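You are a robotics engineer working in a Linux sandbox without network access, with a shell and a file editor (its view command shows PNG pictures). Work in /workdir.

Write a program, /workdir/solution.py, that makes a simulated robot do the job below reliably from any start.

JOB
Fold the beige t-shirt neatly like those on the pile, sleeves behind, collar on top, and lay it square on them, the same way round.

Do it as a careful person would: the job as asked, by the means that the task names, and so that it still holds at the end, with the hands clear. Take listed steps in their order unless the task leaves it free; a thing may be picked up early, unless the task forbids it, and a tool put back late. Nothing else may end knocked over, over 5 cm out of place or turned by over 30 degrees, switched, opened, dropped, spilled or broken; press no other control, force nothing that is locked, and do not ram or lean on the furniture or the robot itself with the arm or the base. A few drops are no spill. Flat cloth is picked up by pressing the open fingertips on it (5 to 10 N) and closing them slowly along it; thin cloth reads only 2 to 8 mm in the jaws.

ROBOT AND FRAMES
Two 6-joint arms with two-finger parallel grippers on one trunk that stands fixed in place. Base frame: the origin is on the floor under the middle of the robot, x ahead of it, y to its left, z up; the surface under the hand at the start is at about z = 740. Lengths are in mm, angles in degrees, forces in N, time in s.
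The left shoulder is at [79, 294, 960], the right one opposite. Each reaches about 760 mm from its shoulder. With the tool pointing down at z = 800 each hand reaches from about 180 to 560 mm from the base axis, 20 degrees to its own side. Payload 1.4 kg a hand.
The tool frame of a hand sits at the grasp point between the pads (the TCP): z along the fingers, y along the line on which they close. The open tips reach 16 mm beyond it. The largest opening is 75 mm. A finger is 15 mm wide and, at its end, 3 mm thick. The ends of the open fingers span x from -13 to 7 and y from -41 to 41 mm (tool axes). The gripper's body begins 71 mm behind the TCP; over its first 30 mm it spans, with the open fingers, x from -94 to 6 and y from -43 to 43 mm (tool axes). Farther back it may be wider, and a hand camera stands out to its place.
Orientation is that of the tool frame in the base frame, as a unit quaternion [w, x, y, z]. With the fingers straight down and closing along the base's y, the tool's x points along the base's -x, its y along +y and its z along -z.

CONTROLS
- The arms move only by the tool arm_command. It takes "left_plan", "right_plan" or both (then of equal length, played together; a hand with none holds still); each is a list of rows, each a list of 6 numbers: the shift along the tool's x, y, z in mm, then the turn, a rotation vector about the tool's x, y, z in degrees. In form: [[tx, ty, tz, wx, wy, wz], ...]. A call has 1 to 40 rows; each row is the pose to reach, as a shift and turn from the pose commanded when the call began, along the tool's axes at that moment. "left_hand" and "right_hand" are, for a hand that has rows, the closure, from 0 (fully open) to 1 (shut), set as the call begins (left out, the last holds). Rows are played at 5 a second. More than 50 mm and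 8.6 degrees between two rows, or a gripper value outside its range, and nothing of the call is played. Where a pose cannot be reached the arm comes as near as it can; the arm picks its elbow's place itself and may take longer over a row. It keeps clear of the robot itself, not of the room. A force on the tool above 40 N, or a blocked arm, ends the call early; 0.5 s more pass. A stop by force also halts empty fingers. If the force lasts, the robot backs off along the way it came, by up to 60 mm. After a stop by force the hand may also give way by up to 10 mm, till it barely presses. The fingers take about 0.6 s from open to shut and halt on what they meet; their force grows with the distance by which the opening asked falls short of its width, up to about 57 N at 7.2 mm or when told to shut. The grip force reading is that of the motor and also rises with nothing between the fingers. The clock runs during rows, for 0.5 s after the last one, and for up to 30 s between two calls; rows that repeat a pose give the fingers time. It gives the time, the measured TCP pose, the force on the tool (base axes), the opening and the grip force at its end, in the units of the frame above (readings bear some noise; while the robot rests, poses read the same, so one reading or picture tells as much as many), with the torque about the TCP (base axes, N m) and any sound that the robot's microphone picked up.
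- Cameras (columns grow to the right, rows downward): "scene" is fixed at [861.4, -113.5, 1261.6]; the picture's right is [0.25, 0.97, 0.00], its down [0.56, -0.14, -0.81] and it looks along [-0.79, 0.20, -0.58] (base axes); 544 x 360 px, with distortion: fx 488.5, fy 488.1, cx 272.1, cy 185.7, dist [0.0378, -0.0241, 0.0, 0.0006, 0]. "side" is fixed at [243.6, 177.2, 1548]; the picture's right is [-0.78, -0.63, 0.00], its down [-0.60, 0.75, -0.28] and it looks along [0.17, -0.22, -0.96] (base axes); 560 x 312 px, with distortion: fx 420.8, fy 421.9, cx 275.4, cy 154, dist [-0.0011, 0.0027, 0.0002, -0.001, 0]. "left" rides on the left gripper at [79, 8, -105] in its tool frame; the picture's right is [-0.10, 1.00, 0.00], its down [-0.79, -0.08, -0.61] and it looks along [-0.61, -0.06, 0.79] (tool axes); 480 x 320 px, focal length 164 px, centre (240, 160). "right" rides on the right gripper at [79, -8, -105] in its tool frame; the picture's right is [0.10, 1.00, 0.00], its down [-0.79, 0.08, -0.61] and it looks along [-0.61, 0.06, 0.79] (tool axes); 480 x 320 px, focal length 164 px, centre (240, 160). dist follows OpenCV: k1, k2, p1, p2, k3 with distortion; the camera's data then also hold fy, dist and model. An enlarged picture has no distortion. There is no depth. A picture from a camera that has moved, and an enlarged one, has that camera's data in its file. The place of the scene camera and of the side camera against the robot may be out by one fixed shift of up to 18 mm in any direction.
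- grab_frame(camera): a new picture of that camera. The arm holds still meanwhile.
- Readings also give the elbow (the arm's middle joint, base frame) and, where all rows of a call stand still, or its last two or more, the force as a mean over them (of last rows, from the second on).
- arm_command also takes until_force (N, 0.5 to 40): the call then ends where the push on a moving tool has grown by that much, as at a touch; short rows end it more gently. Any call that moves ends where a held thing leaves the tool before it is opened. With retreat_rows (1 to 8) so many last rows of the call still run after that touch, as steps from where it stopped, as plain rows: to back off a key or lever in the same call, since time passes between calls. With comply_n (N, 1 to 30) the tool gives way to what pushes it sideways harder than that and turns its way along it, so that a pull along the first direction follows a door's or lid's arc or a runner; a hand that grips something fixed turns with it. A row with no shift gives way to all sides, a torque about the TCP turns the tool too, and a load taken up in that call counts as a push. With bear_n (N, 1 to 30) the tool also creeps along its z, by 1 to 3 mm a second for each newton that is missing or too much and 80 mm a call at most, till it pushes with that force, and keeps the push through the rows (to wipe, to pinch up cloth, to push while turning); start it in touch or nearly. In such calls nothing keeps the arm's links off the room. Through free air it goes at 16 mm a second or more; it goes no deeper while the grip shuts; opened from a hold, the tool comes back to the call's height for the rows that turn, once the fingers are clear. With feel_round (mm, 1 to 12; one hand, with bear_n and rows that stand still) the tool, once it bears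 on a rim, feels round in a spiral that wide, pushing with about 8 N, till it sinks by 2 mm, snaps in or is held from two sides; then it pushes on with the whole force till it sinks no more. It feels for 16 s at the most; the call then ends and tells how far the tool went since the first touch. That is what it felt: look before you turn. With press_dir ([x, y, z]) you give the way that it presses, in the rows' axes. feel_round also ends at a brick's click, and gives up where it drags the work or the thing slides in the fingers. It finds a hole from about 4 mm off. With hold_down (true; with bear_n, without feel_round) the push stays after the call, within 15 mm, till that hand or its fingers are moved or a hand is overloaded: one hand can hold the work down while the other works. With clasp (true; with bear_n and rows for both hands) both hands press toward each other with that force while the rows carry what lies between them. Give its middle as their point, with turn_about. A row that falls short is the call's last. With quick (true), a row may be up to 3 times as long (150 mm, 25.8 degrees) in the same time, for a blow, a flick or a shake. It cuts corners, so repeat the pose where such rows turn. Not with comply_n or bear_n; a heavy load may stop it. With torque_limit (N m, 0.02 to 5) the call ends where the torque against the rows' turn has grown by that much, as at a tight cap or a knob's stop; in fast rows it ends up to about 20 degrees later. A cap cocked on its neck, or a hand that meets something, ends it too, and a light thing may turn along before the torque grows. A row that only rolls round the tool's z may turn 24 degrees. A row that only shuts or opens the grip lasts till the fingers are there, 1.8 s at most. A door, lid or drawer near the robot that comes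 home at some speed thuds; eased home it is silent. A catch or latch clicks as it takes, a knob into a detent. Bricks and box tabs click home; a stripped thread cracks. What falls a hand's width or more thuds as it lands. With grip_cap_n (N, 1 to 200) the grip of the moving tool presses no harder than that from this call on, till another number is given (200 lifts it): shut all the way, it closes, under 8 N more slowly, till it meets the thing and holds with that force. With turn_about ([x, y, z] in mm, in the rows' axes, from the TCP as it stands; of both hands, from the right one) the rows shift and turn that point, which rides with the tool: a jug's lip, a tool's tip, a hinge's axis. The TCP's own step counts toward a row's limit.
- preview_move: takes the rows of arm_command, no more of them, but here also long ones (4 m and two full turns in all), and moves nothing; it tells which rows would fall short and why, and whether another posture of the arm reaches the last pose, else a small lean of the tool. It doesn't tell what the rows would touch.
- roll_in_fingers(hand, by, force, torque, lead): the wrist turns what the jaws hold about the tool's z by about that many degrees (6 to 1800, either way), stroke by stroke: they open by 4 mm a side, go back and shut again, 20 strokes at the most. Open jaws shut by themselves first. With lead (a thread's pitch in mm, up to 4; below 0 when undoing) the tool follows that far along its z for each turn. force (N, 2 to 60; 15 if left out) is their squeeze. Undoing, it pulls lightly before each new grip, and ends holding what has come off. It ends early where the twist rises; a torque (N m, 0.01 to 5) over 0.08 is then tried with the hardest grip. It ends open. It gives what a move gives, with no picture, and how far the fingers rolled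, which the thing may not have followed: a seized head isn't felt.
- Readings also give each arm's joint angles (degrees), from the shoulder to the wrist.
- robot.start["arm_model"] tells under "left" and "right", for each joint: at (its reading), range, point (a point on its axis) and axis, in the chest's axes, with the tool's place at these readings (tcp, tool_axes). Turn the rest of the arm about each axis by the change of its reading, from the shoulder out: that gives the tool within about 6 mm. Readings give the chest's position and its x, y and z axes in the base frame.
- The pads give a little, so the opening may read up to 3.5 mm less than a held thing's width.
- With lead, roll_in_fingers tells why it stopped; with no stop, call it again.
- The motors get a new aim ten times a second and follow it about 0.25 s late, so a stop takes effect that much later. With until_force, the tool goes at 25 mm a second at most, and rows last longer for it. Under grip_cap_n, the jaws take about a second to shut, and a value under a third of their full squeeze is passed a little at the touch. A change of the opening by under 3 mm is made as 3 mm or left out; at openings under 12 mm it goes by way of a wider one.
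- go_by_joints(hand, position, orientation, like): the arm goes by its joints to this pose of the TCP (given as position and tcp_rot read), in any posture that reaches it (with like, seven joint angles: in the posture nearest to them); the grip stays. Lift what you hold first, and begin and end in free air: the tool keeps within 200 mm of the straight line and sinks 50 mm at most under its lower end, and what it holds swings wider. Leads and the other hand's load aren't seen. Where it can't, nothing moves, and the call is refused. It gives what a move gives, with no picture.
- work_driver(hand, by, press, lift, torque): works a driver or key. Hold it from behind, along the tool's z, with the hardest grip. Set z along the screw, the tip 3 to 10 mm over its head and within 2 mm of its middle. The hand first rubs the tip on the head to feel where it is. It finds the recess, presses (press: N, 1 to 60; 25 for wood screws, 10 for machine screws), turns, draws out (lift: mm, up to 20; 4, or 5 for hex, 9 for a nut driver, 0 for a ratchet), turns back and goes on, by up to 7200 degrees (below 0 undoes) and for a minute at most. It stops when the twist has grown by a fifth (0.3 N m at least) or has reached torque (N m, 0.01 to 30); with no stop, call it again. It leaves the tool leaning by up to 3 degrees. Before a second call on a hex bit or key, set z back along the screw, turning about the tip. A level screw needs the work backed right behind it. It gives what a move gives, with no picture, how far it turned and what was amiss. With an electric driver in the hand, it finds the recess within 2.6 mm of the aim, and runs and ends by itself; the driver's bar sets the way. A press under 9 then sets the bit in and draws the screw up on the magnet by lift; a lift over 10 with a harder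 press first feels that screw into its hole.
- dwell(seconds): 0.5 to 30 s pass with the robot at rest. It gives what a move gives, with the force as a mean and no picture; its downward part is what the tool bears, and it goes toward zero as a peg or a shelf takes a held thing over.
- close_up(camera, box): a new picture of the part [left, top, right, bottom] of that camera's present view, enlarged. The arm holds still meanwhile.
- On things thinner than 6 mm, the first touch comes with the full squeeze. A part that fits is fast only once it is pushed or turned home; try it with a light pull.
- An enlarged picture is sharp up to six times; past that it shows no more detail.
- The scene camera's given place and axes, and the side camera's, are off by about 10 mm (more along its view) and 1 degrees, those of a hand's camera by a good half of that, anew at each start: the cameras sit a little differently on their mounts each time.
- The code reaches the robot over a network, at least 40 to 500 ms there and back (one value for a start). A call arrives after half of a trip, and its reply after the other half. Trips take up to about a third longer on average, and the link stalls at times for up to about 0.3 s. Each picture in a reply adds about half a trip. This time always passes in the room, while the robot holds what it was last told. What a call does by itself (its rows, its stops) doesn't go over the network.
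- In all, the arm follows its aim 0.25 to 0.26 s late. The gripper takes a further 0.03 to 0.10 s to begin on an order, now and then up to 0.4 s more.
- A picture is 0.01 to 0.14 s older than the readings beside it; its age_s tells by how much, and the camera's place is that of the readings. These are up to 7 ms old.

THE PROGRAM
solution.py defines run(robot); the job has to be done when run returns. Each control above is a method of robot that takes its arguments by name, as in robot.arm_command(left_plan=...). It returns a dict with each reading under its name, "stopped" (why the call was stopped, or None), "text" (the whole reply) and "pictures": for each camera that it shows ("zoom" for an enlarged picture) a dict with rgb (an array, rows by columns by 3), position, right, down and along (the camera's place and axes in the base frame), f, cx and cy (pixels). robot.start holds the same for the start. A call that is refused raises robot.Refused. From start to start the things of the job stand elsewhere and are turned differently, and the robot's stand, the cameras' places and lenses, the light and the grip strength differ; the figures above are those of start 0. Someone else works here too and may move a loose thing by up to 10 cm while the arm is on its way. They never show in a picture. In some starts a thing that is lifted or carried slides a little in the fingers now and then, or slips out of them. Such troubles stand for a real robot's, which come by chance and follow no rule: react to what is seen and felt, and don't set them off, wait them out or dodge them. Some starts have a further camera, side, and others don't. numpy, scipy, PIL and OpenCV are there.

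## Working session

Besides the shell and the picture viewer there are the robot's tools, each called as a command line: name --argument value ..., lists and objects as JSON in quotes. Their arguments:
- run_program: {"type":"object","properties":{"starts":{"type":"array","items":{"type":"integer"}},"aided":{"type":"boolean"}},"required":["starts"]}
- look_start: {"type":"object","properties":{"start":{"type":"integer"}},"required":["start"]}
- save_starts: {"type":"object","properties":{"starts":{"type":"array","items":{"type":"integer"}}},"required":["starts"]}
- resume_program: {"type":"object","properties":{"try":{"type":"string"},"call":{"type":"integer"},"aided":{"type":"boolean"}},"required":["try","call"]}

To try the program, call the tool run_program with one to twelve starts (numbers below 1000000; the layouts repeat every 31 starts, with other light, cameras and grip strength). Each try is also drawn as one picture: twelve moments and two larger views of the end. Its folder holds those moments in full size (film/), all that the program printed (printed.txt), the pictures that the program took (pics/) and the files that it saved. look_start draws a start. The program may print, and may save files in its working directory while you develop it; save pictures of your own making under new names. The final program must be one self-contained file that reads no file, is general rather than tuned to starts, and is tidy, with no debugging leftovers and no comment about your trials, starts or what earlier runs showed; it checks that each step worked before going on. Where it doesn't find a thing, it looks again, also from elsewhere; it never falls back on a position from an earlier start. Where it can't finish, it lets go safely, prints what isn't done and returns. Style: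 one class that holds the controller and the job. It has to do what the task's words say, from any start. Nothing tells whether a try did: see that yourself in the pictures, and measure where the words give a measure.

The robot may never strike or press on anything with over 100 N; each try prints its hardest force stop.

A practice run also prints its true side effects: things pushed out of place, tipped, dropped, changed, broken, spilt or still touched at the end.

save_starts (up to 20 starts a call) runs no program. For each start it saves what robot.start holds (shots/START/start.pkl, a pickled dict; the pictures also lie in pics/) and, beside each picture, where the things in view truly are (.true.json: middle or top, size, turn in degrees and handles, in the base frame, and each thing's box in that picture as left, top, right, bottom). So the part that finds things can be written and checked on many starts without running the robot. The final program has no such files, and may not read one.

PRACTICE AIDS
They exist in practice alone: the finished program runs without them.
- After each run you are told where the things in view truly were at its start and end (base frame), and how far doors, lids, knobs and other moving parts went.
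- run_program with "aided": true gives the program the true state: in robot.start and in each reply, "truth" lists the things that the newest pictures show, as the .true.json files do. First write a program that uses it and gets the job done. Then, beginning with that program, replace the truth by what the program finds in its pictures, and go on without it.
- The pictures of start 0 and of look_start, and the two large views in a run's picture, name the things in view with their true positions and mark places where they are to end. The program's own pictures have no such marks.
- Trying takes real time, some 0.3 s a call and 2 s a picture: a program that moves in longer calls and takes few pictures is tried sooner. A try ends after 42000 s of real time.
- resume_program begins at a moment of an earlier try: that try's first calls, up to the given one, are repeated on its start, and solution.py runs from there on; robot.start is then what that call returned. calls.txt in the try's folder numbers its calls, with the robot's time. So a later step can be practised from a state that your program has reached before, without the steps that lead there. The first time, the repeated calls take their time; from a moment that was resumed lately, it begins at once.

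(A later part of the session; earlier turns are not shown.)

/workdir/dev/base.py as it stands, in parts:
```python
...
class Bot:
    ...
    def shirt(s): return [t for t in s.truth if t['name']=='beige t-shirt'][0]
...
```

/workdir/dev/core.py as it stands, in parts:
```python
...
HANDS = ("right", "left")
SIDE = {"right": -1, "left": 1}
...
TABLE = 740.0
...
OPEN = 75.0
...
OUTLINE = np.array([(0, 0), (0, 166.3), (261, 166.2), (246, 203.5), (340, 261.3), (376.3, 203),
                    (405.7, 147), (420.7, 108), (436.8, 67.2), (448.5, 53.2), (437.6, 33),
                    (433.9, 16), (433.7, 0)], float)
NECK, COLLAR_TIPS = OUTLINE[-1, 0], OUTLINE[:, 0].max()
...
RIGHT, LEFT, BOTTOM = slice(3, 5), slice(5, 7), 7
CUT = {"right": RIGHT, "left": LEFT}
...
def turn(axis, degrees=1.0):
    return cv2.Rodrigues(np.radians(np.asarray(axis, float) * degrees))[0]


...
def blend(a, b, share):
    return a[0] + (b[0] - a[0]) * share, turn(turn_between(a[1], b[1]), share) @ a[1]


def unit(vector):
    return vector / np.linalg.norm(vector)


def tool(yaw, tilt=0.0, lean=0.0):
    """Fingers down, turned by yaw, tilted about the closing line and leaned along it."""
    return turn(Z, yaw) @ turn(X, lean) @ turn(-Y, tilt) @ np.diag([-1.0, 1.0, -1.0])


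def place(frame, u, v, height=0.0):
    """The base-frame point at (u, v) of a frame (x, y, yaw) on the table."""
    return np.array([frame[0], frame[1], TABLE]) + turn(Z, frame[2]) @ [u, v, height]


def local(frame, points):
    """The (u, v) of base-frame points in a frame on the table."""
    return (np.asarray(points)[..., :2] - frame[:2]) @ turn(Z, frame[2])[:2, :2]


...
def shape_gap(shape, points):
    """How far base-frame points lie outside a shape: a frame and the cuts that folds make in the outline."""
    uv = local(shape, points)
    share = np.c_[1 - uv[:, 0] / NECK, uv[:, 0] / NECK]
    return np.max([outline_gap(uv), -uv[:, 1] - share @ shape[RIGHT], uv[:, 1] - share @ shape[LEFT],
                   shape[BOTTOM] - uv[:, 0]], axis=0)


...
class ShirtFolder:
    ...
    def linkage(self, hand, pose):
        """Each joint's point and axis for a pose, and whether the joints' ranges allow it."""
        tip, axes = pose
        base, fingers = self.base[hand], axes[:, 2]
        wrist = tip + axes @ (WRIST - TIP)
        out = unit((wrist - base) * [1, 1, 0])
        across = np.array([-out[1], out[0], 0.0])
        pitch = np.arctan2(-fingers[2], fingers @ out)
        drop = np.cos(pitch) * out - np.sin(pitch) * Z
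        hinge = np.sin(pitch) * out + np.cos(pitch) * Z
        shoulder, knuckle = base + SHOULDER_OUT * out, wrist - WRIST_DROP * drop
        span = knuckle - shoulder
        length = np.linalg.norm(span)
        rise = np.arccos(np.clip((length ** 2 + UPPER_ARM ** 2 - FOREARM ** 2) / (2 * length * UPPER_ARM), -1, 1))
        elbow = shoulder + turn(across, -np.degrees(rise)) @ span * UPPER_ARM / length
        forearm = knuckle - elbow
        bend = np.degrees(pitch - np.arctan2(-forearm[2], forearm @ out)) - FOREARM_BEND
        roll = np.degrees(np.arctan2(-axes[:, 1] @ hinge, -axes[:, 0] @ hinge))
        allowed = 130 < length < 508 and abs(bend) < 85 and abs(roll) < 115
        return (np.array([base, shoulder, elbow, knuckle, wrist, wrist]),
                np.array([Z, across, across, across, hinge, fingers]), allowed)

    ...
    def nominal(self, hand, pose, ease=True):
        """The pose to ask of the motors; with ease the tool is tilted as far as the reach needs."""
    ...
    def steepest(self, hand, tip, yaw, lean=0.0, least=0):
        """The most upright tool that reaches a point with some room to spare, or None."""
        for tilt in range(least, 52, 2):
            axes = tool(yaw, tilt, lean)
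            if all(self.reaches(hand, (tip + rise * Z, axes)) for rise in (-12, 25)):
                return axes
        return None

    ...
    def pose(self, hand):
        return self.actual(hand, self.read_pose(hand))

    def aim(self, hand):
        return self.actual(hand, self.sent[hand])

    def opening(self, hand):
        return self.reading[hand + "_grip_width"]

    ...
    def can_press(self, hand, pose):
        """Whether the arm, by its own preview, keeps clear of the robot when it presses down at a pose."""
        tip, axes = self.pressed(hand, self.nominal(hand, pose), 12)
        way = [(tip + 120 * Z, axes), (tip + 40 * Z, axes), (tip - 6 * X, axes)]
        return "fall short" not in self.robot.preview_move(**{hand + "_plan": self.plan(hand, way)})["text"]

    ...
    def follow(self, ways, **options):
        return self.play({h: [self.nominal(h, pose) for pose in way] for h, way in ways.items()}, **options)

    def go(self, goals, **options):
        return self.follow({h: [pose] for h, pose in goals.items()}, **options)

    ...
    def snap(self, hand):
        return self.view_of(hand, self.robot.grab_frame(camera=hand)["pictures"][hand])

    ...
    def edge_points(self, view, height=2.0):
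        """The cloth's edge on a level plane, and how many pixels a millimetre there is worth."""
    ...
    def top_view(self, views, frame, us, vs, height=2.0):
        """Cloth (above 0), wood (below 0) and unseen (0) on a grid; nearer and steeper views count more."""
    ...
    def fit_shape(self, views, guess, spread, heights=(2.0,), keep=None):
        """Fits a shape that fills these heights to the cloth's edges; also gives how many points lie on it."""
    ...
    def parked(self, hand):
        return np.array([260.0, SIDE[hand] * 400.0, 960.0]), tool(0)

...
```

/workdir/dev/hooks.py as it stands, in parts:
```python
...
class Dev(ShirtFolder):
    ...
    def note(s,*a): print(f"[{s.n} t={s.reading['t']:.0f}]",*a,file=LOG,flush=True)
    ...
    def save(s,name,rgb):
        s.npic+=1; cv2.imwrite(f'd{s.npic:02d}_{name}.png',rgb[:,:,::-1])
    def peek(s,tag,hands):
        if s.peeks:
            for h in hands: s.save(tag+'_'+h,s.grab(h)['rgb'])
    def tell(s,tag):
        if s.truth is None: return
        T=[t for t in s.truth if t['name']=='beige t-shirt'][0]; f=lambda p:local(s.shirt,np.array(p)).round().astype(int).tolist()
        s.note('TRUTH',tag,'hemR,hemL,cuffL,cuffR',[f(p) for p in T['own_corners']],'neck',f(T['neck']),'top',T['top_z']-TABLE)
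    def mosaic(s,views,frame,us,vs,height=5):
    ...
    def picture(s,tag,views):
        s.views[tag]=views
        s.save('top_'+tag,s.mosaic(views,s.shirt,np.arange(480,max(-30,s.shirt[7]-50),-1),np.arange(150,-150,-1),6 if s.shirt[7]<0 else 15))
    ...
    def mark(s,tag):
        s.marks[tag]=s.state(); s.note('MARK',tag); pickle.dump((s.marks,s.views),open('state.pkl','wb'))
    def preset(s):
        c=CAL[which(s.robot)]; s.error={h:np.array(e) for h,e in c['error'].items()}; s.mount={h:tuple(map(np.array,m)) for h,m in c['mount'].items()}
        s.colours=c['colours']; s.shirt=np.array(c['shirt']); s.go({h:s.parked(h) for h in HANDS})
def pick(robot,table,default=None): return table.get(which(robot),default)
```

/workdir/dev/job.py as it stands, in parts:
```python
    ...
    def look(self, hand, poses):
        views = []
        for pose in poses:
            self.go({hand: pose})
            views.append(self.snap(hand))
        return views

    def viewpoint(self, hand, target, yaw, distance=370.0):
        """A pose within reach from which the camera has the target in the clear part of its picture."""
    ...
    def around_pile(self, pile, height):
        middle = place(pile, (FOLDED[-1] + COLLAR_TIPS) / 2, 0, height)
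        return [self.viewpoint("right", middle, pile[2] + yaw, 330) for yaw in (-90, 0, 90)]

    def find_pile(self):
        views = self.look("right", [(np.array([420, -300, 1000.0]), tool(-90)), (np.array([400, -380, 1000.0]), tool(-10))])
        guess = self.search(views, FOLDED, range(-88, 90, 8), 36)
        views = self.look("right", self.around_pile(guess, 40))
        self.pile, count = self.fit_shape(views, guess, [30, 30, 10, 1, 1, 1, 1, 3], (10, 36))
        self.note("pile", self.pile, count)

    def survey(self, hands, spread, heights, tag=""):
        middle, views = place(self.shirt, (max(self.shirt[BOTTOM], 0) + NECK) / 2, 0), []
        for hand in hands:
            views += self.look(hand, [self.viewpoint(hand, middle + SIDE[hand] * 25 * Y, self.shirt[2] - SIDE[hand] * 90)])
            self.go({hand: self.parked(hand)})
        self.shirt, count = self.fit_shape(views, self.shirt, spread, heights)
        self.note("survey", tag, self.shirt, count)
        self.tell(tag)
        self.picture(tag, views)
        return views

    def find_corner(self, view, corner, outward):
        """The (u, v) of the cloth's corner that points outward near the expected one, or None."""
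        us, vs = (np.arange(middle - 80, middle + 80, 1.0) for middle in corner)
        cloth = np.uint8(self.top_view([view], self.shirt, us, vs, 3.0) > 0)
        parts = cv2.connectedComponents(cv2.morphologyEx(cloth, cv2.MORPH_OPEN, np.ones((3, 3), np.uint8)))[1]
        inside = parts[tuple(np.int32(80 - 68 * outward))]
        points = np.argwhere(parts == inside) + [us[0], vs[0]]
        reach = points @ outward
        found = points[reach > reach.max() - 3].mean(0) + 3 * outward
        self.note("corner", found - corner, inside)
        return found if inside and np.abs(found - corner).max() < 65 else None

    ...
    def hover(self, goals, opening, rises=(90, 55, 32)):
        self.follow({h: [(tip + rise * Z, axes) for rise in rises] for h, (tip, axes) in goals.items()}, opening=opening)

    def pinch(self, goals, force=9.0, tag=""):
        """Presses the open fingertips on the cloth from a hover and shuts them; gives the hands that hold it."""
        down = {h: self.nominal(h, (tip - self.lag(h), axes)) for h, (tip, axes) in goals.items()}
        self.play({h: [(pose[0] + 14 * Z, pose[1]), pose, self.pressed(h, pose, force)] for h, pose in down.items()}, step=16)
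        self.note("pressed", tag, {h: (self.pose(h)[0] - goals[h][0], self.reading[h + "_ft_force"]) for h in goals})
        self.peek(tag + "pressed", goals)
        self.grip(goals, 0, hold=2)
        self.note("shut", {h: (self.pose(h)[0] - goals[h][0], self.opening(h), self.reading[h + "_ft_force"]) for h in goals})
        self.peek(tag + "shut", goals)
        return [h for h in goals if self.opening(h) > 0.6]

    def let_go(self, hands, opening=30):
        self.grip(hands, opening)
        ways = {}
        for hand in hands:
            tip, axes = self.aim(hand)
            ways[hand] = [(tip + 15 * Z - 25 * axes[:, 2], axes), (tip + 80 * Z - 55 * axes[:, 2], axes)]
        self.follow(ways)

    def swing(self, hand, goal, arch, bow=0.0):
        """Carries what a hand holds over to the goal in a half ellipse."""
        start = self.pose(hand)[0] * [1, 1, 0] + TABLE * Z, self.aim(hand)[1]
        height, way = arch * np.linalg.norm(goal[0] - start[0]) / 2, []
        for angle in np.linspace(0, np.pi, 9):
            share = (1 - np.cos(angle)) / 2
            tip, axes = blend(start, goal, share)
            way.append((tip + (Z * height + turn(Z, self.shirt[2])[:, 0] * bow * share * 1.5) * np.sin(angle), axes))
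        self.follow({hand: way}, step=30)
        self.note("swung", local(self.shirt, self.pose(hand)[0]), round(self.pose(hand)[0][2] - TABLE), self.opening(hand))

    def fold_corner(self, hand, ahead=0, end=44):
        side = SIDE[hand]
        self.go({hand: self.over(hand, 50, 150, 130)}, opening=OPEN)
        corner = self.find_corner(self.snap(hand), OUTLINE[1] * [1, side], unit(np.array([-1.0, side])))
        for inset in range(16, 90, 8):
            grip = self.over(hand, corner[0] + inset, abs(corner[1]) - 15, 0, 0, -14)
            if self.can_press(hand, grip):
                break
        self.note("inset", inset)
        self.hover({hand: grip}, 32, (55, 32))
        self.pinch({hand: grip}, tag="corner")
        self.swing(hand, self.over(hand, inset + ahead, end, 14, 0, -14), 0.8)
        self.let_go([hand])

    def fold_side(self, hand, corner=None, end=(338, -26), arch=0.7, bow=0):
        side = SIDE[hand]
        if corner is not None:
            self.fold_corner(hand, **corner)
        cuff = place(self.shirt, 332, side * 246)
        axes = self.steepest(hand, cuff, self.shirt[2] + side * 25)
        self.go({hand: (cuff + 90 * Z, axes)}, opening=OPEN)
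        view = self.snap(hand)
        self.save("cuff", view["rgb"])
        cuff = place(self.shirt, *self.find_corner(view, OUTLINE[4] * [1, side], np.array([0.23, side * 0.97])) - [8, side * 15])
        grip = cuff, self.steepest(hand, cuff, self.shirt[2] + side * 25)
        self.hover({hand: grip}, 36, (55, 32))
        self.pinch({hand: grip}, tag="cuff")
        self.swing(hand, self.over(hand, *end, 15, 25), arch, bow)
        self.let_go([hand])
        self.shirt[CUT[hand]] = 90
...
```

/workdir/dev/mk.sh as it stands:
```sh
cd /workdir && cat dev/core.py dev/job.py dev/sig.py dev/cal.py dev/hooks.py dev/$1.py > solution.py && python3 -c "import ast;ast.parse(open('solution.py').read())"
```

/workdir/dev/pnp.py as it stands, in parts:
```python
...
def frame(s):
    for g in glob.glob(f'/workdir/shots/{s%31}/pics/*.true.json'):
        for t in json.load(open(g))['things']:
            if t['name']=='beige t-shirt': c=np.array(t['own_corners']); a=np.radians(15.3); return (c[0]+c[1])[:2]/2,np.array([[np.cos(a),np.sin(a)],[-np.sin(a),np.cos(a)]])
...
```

View /workdir/dev/a.png

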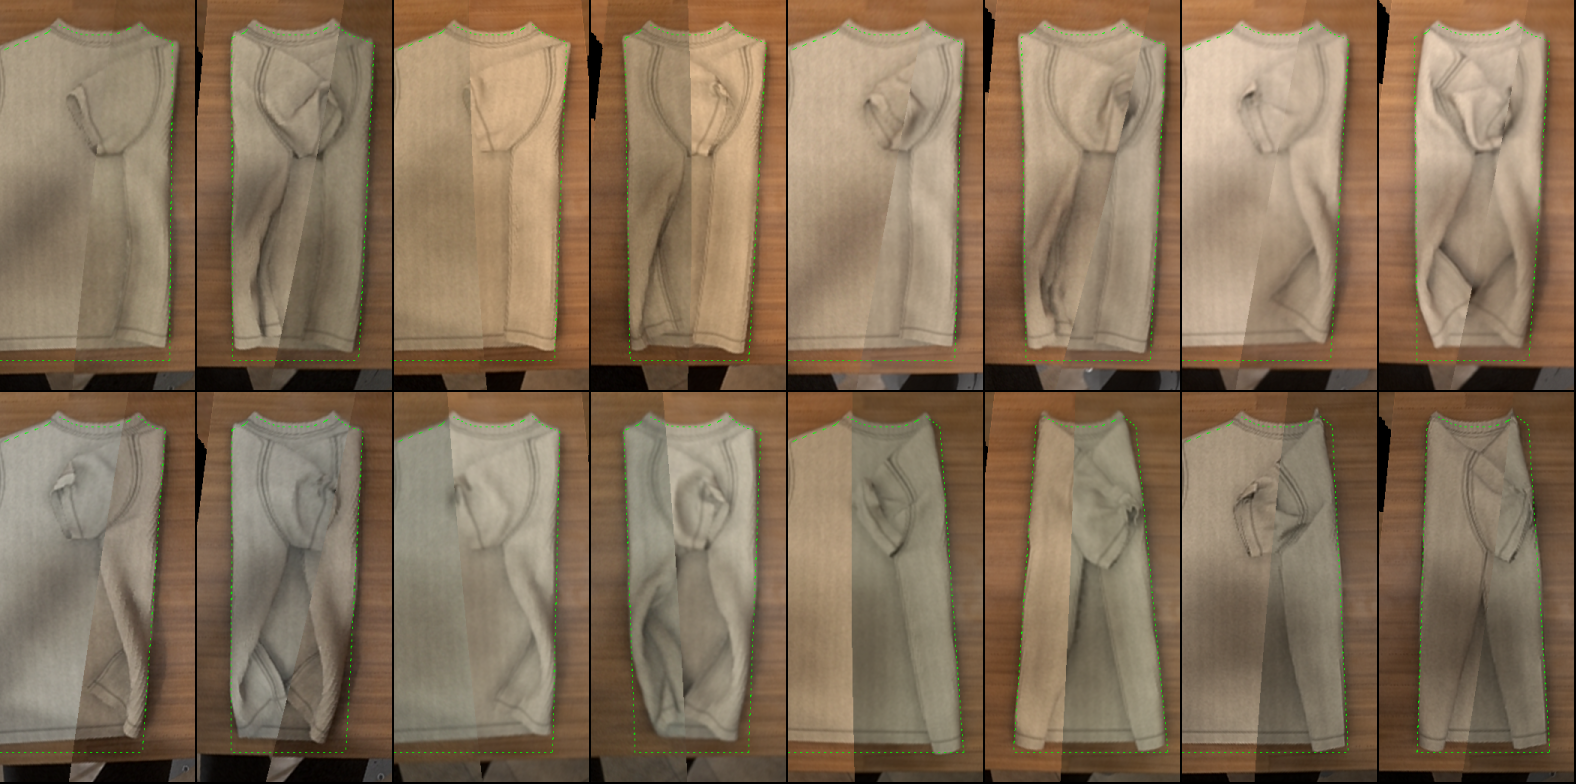

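```bash
cd /workdir; cp dev/job.py dev/job_v2.py; python3 - <<'E'
s=open('dev/core.py').read()
s=s.replace("allowed = 130 < length < 508","allowed = 130 < length < 505")
open('dev/core.py','w').write(s)
s=open('dev/job.py').read()
a=s.index("    def survey("); b=s.index("    def find_corner")
s=s[:a]+'''    def fit_to_collar(self, views, guess, heights, keep, shifts=(0, -18)):
        """Fits the shape from several starts and takes the fit that lies best on the collar."""
        spread = np.r_[12, 12, 2.5, 15 * (guess[3:7] < 200), 20 * (guess[BOTTOM] > 0)]
        points = np.concatenate([self.edge_points(view, 6)[0] for view in views])
        fits = [self.fit_shape(views, np.r_[place(guess, u, v)[:2], guess[2:]], spread, heights, keep)[0]
                for u in shifts for v in (-16, 0, 16)]
        counts = [((np.abs(shape_gap(fit, points)) < 2.5) & (local(fit, points)[:, 0] > 410)).sum() for fit in fits]
        self.note("collar", counts)
        return fits[np.argmax(counts)]

    def survey(self, hands, heights, tag=""):
        middle, views = place(self.shirt, (max(self.shirt[BOTTOM], 0) + NECK) / 2, 0), []
        for hand in hands:
            views += self.look(hand, [self.viewpoint(hand, middle + SIDE[hand] * 25 * Y, self.shirt[2] - SIDE[hand] * 90)])
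            self.go({hand: self.parked(hand)})
        self.shirt = self.fit_to_collar(views, self.shirt, heights, lambda u, v: (u > 40) & (np.abs(v) < 135))
        self.note("survey", tag, self.shirt)
        self.tell(tag)
        self.picture(tag, views)
        return views

    def bottom_edge(self, views, shape, height):
        """A frame on the middle of the shape's near edge, and the width there."""
        bottom = max(shape[BOTTOM], 0)
        us, vs = np.arange(bottom - 70, bottom + 80.0), np.arange(-160, 160.0)
        cloth = np.uint8(self.top_view(views, shape, us, vs, height) > 0)
        parts = cv2.connectedComponents(cv2.morphologyEx(cloth, cv2.MORPH_OPEN, np.ones((3, 3), np.uint8)))[1]
        cloth = parts == np.bincount(parts[-1], parts[-1] > 0).argmax()
        first = int(np.median(cloth.argmax(0)[cloth.any(0)]))
        band = cloth[first + 15:first + 45]
        right, left = np.median(vs[band.argmax(1)]), np.median(vs[::-1][band[:, ::-1].argmax(1)])
        ends = [np.median(us[cloth.argmax(0)][np.abs(vs - v) < 18]) for v in (right + 30, left - 30)]
        yaw = np.degrees(np.arctan2(ends[0] - ends[1], left - right - 60))
        self.note("edge", ends, right, left, yaw)
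        return np.r_[place(shape, np.mean(ends), (right + left) / 2)[:2], shape[2] + yaw], left - right

'''+s[b:]
a=s.index("    def swing(")
s=s[:a]+'''    def swing(self, hand, goal, arch, bow=0.0):
        """Carries what a hand holds over to the goal in a half ellipse."""
        start = self.pose(hand)[0] * [1, 1, 0] + TABLE * Z, self.aim(hand)[1]
        height, way = arch * np.linalg.norm(goal[0] - start[0]) / 2, []
        for angle in np.linspace(0, np.pi, 9):
            share = (1 - np.cos(angle)) / 2
            tip, axes = blend(start, goal, share)
            way.append((tip + (Z * height + turn(Z, self.shirt[2])[:, 0] * bow * (1 - share) * 1.5) * np.sin(angle), axes))
        self.follow({hand: way}, step=30)
        self.note("swung", local(self.shirt, self.pose(hand)[0]), round(self.pose(hand)[0][2] - TABLE), self.opening(hand))

    def fold_corner(self, hand, ahead=0, end=44, arch=0.8):
        side = SIDE[hand]
        self.go({hand: self.over(hand, 50, 150, 130)}, opening=OPEN)
        corner = self.find_corner(self.snap(hand), OUTLINE[1] * [1, side], unit(np.array([-1.0, side])))
        for inset in range(16, 90, 8):
            grip = self.over(hand, corner[0] + inset, abs(corner[1]) - 15, 0, 0, -14)
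            if self.can_press(hand, grip):
                break
        self.note("inset", inset)
        self.hover({hand: grip}, 32, (55, 32))
        self.pinch({hand: grip}, tag="corner")
        self.swing(hand, self.over(hand, corner[0] + inset + ahead, end, 14, 0, -14), arch)
        self.let_go([hand])

    def within_reach(self, hand, pose):
        """The pose, drawn toward the arm's base as far as is needed to reach it with a moderate tilt."""
        tip, axes = pose
        while self.nominal(hand, (tip, axes))[1][2, 2] > -0.6 or not self.linkage(hand, self.nominal(hand, (tip, axes)))[2]:
            tip = tip + 3 * unit((self.base[hand] - tip) * [1, 1, 0])
        self.note("drawn in", tip - pose[0])
        return tip, axes

    def fold_side(self, hand, corner=None, end=(338, -26), arch=0.7, bow=0):
        side = SIDE[hand]
        if corner is not None:
            self.fold_corner(hand, **corner)
        cuff = place(self.shirt, 332, side * 246)
        axes = self.steepest(hand, cuff, self.shirt[2] + side * 25)
        self.go({hand: (cuff + 90 * Z, axes)}, opening=OPEN)
        view = self.snap(hand)
        cuff = place(self.shirt, *self.find_corner(view, OUTLINE[4] * [1, side], np.array([0.23, side * 0.97])) - [8, side * 15])
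        grip = cuff, self.steepest(hand, cuff, self.shirt[2] + side * 25)
        self.hover({hand: grip}, 36, (55, 32))
        self.pinch({hand: grip}, tag="cuff")
        self.swing(hand, self.within_reach(hand, self.over(hand, *end, 15, 25)), arch, bow)
        self.let_go([hand])
        self.shirt[CUT[hand]] = 92
        self.grip([hand], OPEN, hold=0)
        return self.survey([hand, HANDS[hand == "right"]], (3, 12), tag=hand)

    def fold_up(self, views, lift=230, hem_at=416, opening=44, fold_x=290):
        hem, width = self.bottom_edge(views, self.shirt, 4)
        half = max(width / 2 - 20, 62)

        def poses(frame, u, height):
            return {h: (place(frame, u, SIDE[h] * half, height), tool(frame[2] - SIDE[h] * 90, 20)) for h in HANDS}

        def carry(frame, way):
            self.follow({h: [poses(frame, u, height)[h] for u, height in way] for h in HANDS}, step=25)
        self.go(poses(hem, 60, 150))
        for inset in range(20, 90, 6):
            if all(self.can_press(h, pose) for h, pose in poses(hem, inset, 2).items()):
                break
        self.note("hem inset", inset)
        self.hover(poses(hem, inset, 0), opening)
        self.pinch(poses(hem, inset, 2), tag="hem")
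        fold_u = max((fold_x - self.shirt[0]) / 0.965, 20)
        top = max(fold_u - 60, -10)
        middle = (self.shirt[5] - self.shirt[3]) / 2
        line = np.r_[place(self.shirt, 0, middle)[:2], self.shirt[2]]
        carry(line, [(local(line, hem)[0] + inset + 15, 50), (fold_u - 10, 0.6 * lift), (top + 20, lift)])
        self.note("lifted", {h: self.opening(h) for h in HANDS})
        views = [self.snap(h) for h in HANDS]
        guess = np.r_[place(self.shirt, top + 20 + 275 - NECK, 0)[:2], self.shirt[2:]]
        moved = self.fit_to_collar(views, guess, (3, 12), lambda u, v: u > 290, (-18, 0, 18))
        self.note("dragged", local(self.shirt, moved), moved[2:], "guess", local(self.shirt, guess))
        self.shirt = moved
        self.tell("lifted")
        end = hem_at - inset - 16
        line = np.r_[place(self.shirt, 0, (self.shirt[6] - self.shirt[4]) / 2)[:2], self.shirt[2]]
        carry(line, [(225, 190), (end - 70, 135), (end - 20, 65), (end, 30)])
        self.note("laid", {h: (local(self.shirt, self.pose(h)[0]), round(self.pose(h)[0][2] - TABLE), self.opening(h), self.pose(h)[1][:, 2]) for h in HANDS})
        self.peek("laid", ["scene"])
        self.let_go(HANDS)
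        self.go({h: (self.aim(h)[0] + 60 * Z + 100 * SIDE[h] * Y, self.aim(h)[1]) for h in HANDS})
        self.go({"left": self.parked("left")}, opening=OPEN)
        self.shirt[BOTTOM] = 219
        return self.survey(HANDS, (4, 16), tag="packet")

    def lay_on_pile(self, views, sideways=False, drag=0, hang=0, lean=10, opening=60, depth=42, lean2=55):
        hand, pile_top = "right", 42
        edge, width = self.bottom_edge(views, self.shirt, 10)
        length = local(edge, place(self.shirt, COLLAR_TIPS, 0))[0]
        middle = place(self.pile, (self.pile[BOTTOM] + COLLAR_TIPS) / 2, 0)
        if sideways:
            source = np.r_[place(self.shirt, COLLAR_TIPS - length / 2, -0.25 * self.shirt[3] - 0.75 * self.shirt[4])[:2], self.shirt[2] + 90]
            span, sign, goal_yaw = 190, -1, self.pile[2] - 90
        else:
            source, span, sign, goal_yaw = edge, length, 1, self.pile[2]
        goal = np.r_[place(np.r_[middle[:2], goal_yaw], -span / 2, 0)[:2], goal_yaw]
        self.note("packet", length, width)
        slant = np.radians(lean)
        axes = tool(source[2] + sign * 90, 0, -sign * lean)
        tip = place(source, depth - opening / 2 * np.cos(slant), 0, opening / 2 * np.sin(slant) + 2)
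        self.hover({hand: (tip, axes)}, opening, (120, 70, 45))
        self.pinch({hand: (tip, axes)}, tag="fold")
        high = span + pile_top + 5
        self.follow({hand: [(place(source, u, 0, height), axes) for u, height in ((25, 55), (55, 155), (75, high))]}, step=25)
        self.note("hanging", self.opening(hand))
        self.peek("hang", ["scene"])
        top, over = self.aim(hand)[0], place(goal, 100, 0, high)
        first, last = source[2] + sign * 90, goal[2] - sign * 90
        self.follow({hand: [(top + (over - top) * s, tool(first + (last - first) * s, 0, sign * (hang * s - lean * (1 - s))))
                            for s in np.linspace(0, 1, 9)[1:]]}, step=25)
        self.follow({hand: [(place(goal, span + drag + 8, 0, high), tool(last, 0, sign * hang))]}, step=25)
        self.note("over", local(goal, self.pose(hand)[0]), self.pose(hand)[0][2] - TABLE, self.pose(hand)[1][:, 2])
        self.peek("over", ["side", hand])
        low = min(drag, pile_top)
        way = [(place(goal, span * a + drag * b, 0, pile_top + span * c - low * b), tool(last, 0, sign * (hang + (lean2 - hang) * d)))
               for a, b, c, d in ((1, 1, 0.88, 0), (0.7, 1, 0.7, 0), (0.4, 1, 0.45, 0.4), (0.18, 0.6, 0.25, 0.8))]
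        axes = tool(last, 0, sign * lean2)
        self.follow({hand: way + [(place(goal, 16, 0, pile_top + 22), axes)]}, step=20)
        self.note("put", local(goal, self.pose(hand)[0]), self.pose(hand)[0][2] - TABLE, self.opening(hand), self.pose(hand)[1][:, 2])
        self.peek("put", [hand])
        self.grip([hand], 30)
        self.follow({hand: [(place(goal, u, 0, pile_top + height), axes) for u, height in ((-25, 30), (-45, 90))]}, step=25)
        self.go({hand: (self.aim(hand)[0] + 60 * Z, tool(last))}, opening=OPEN)
        views = self.look("right", self.around_pile(self.pile, 60))
        self.shirt = self.pile
        self.tell("final")
        self.views["final"] = views
        self.save("final", self.mosaic(views[1:2], self.pile, np.arange(500, 170, -1), np.arange(150, -150, -1), 62))
        self.go({hand: self.parked(hand)})
        self.peek("end", ["side"])
'''
s=s.replace('''        self.peek(tag + "pressed", goals)\n''','').replace('''        self.peek(tag + "shut", goals)\n''','')
open('dev/job.py','w').write(s)
E
cat > dev/e12.py <<'E'
def run(robot):
    b=Dev(robot); b.preset(); b.find_pile(); b.go({'right':b.parked('right')}); b.mark('start')
    A=dict(corner=dict(ahead=0,end=62),arch=.55,end=(338,-30)); L=dict(arch=.35,end=(340,-22)); B=dict(arch=.55,bow=-45,end=(340,-22))
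    k=pick(robot,{0:A,1:A,22:A,25:A,9:L,27:L,5:L,16:L,3:B,6:B,15:B,23:B})
    F1=dict(); F2=dict(drag=70); F3=dict(sideways=True,hang=-15); F4=dict(sideways=True,hang=-15,drag=70)
    f=pick(robot,{0:F1,1:F2,22:F3,25:F4,9:F2,27:F3,5:F4,16:F1,3:F3,6:F4,15:F2,23:F1})
    try:
        for h in HANDS[::-1]: v=b.fold_side(h,**k); b.mark(h)
        v=b.fold_up(v); b.mark('packet')
        b.lay_on_pile(v,**f); b.mark('end')
    except Exception as e:
        import traceback; b.note(traceback.format_exc())
E
sh dev/mk.sh e12; python3 dev/fake.py 25 | cut -c1-200 | tail -50
```

```text
[11 t=16] pile [ 207.2 -426.8   23.8   93.7   93.    93.7   93.   233.8] 263
[12 t=19] MARK start
[14 t=21] corner [-4.2 10.3] 1
[14 t=21] inset 16
[16 t=23] pressed corner {'left': (array([  6.6,   3.4, -10.7]), [0.3, 0.5, 0.0])}
[17 t=24] shut {'left': (array([  6.6,   3.4, -10.7]), 2, [0.3, 0.5, 0.0])}
[18 t=27] swung [11.8 62. ] 14 2
[22 t=31] corner [-10.8   1.3] 1
[24 t=34] pressed cuff {'left': (array([-14.2,   0.5, -25.8]), [0.3, 0.5, 0.0])}
[25 t=35] shut {'left': (array([-14.2,   0.5, -25.8]), 2, [0.3, 0.5, 0.0])}
[25 t=35] drawn in [0. 0. 0.]
[26 t=39] swung [338. -30.] 15 2
[35 t=54] collar [3, 2, 2, 7, 2, 11]
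[35 t=54] survey left [ 308.7   44.7   15.   400.   400.    94.6  112.4 -100. ]
[35 t=54] MARK left
[37 t=56] corner [-16.8 -37.8] 1
[37 t=56] inset 16
[39 t=59] pressed corner {'right': (array([  1.3,  -1.8, -15.7]), [0.8, 0.4, 0.6])}
[40 t=60] shut {'right': (array([  1.3,  -1.8, -15.7]), 2, [0.8, 0.4, 0.6])}
[41 t=62] swung [ -0.8 -62. ] 14 2
[45 t=67] corner [-36.4 -23.8] 1
[47 t=70] pressed cuff {'right': (array([-40.7, -10.3, -50.5]), [0.8, 0.4, 0.6])}
[48 t=71] shut {'right': (array([-40.7, -10.3, -50.5]), 2, [0.8, 0.4, 0.6])}
[48 t=71] drawn in [-27.9 -22.7   0. ]
[49 t=75] swung [305.2  15.3] 15 2
[58 t=89] collar [4, 5, 6, 2, 4, 5]
[58 t=89] survey right [ 306.8   48.    13.9   91.3   87.2   84.7  128.7 -100. ]
[58 t=89] MARK right
[58 t=89] edge [-17.0, -5.0] -160.0 159.0 -2.6527336253271008
[59 t=93] hem inset 20
[61 t=96] pressed hem {'right': (array([-15.3, -13.4, -13.7]), [0.8, 0.4, 0.6]), 'left': (array([-12.9,   7.6,  -7.9]), [0.3, 0.5, 0.0])}
[62 t=97] shut {'right': (array([-15.3, -13.4, -13.7]), 2, [0.8, 0.4, 0.6]), 'left': (array([-12.9,   7.6,  -7.9]), 2, [0.3, 0.5, 0.0])}
[63 t=100] lifted {'right': 2, 'left': 2}
[65 t=100] collar [1, 0, 0, 0, 0, 0, 14, 4, 5]
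[65 t=100] dragged [-82.   -9.1] [  16.8   91.6   89.9   97.   163.4 -100. ] guess [-148.7    0. ]
[66 t=104] laid {'right': (array([ 380. , -102.8]), 30, 2, array([ 0.3,  0.5, -0.8])), 'left': (array([380. , 176.2]), 30, 2, array([ 0.1, -0.3, -0.9]))}
[77 t=119] collar [3, 1, 4, 2, 1, 2]
[77 t=119] survey packet [238.7  30.4  16.3  91.6  89.9  94.5 159.3 193.5]
[77 t=119] MARK packet
[77 t=119] edge [123.53492262053359, 123.53492262053359] -160.0 156.0 0.0
[77 t=119] packet 324.9650773794664 316.0
[79 t=125] pressed fold {'right': (array([-25.3, -20.7, -40. ]), [0.8, 0.4, 0.6])}
[80 t=126] shut {'right': (array([-25.3, -20.7, -40. ]), 2, [0.8, 0.4, 0.6])}
[81 t=129] hanging 2
[84 t=136] over [268.   0.] 236.99332634723442 [ 0.5  0.  -0.9]
[87 t=141] put [16. -0.] 63.99458917040022 2 [ 0.3 -0.7 -0.6]
[99 t=157] MARK end
```

```bash
cd /workdir; sed -i 's/high = span + pile_top + 5/high = span + pile_top + 18/' dev/job.py; sh dev/mk.sh e12
```

```text
(no output)
```

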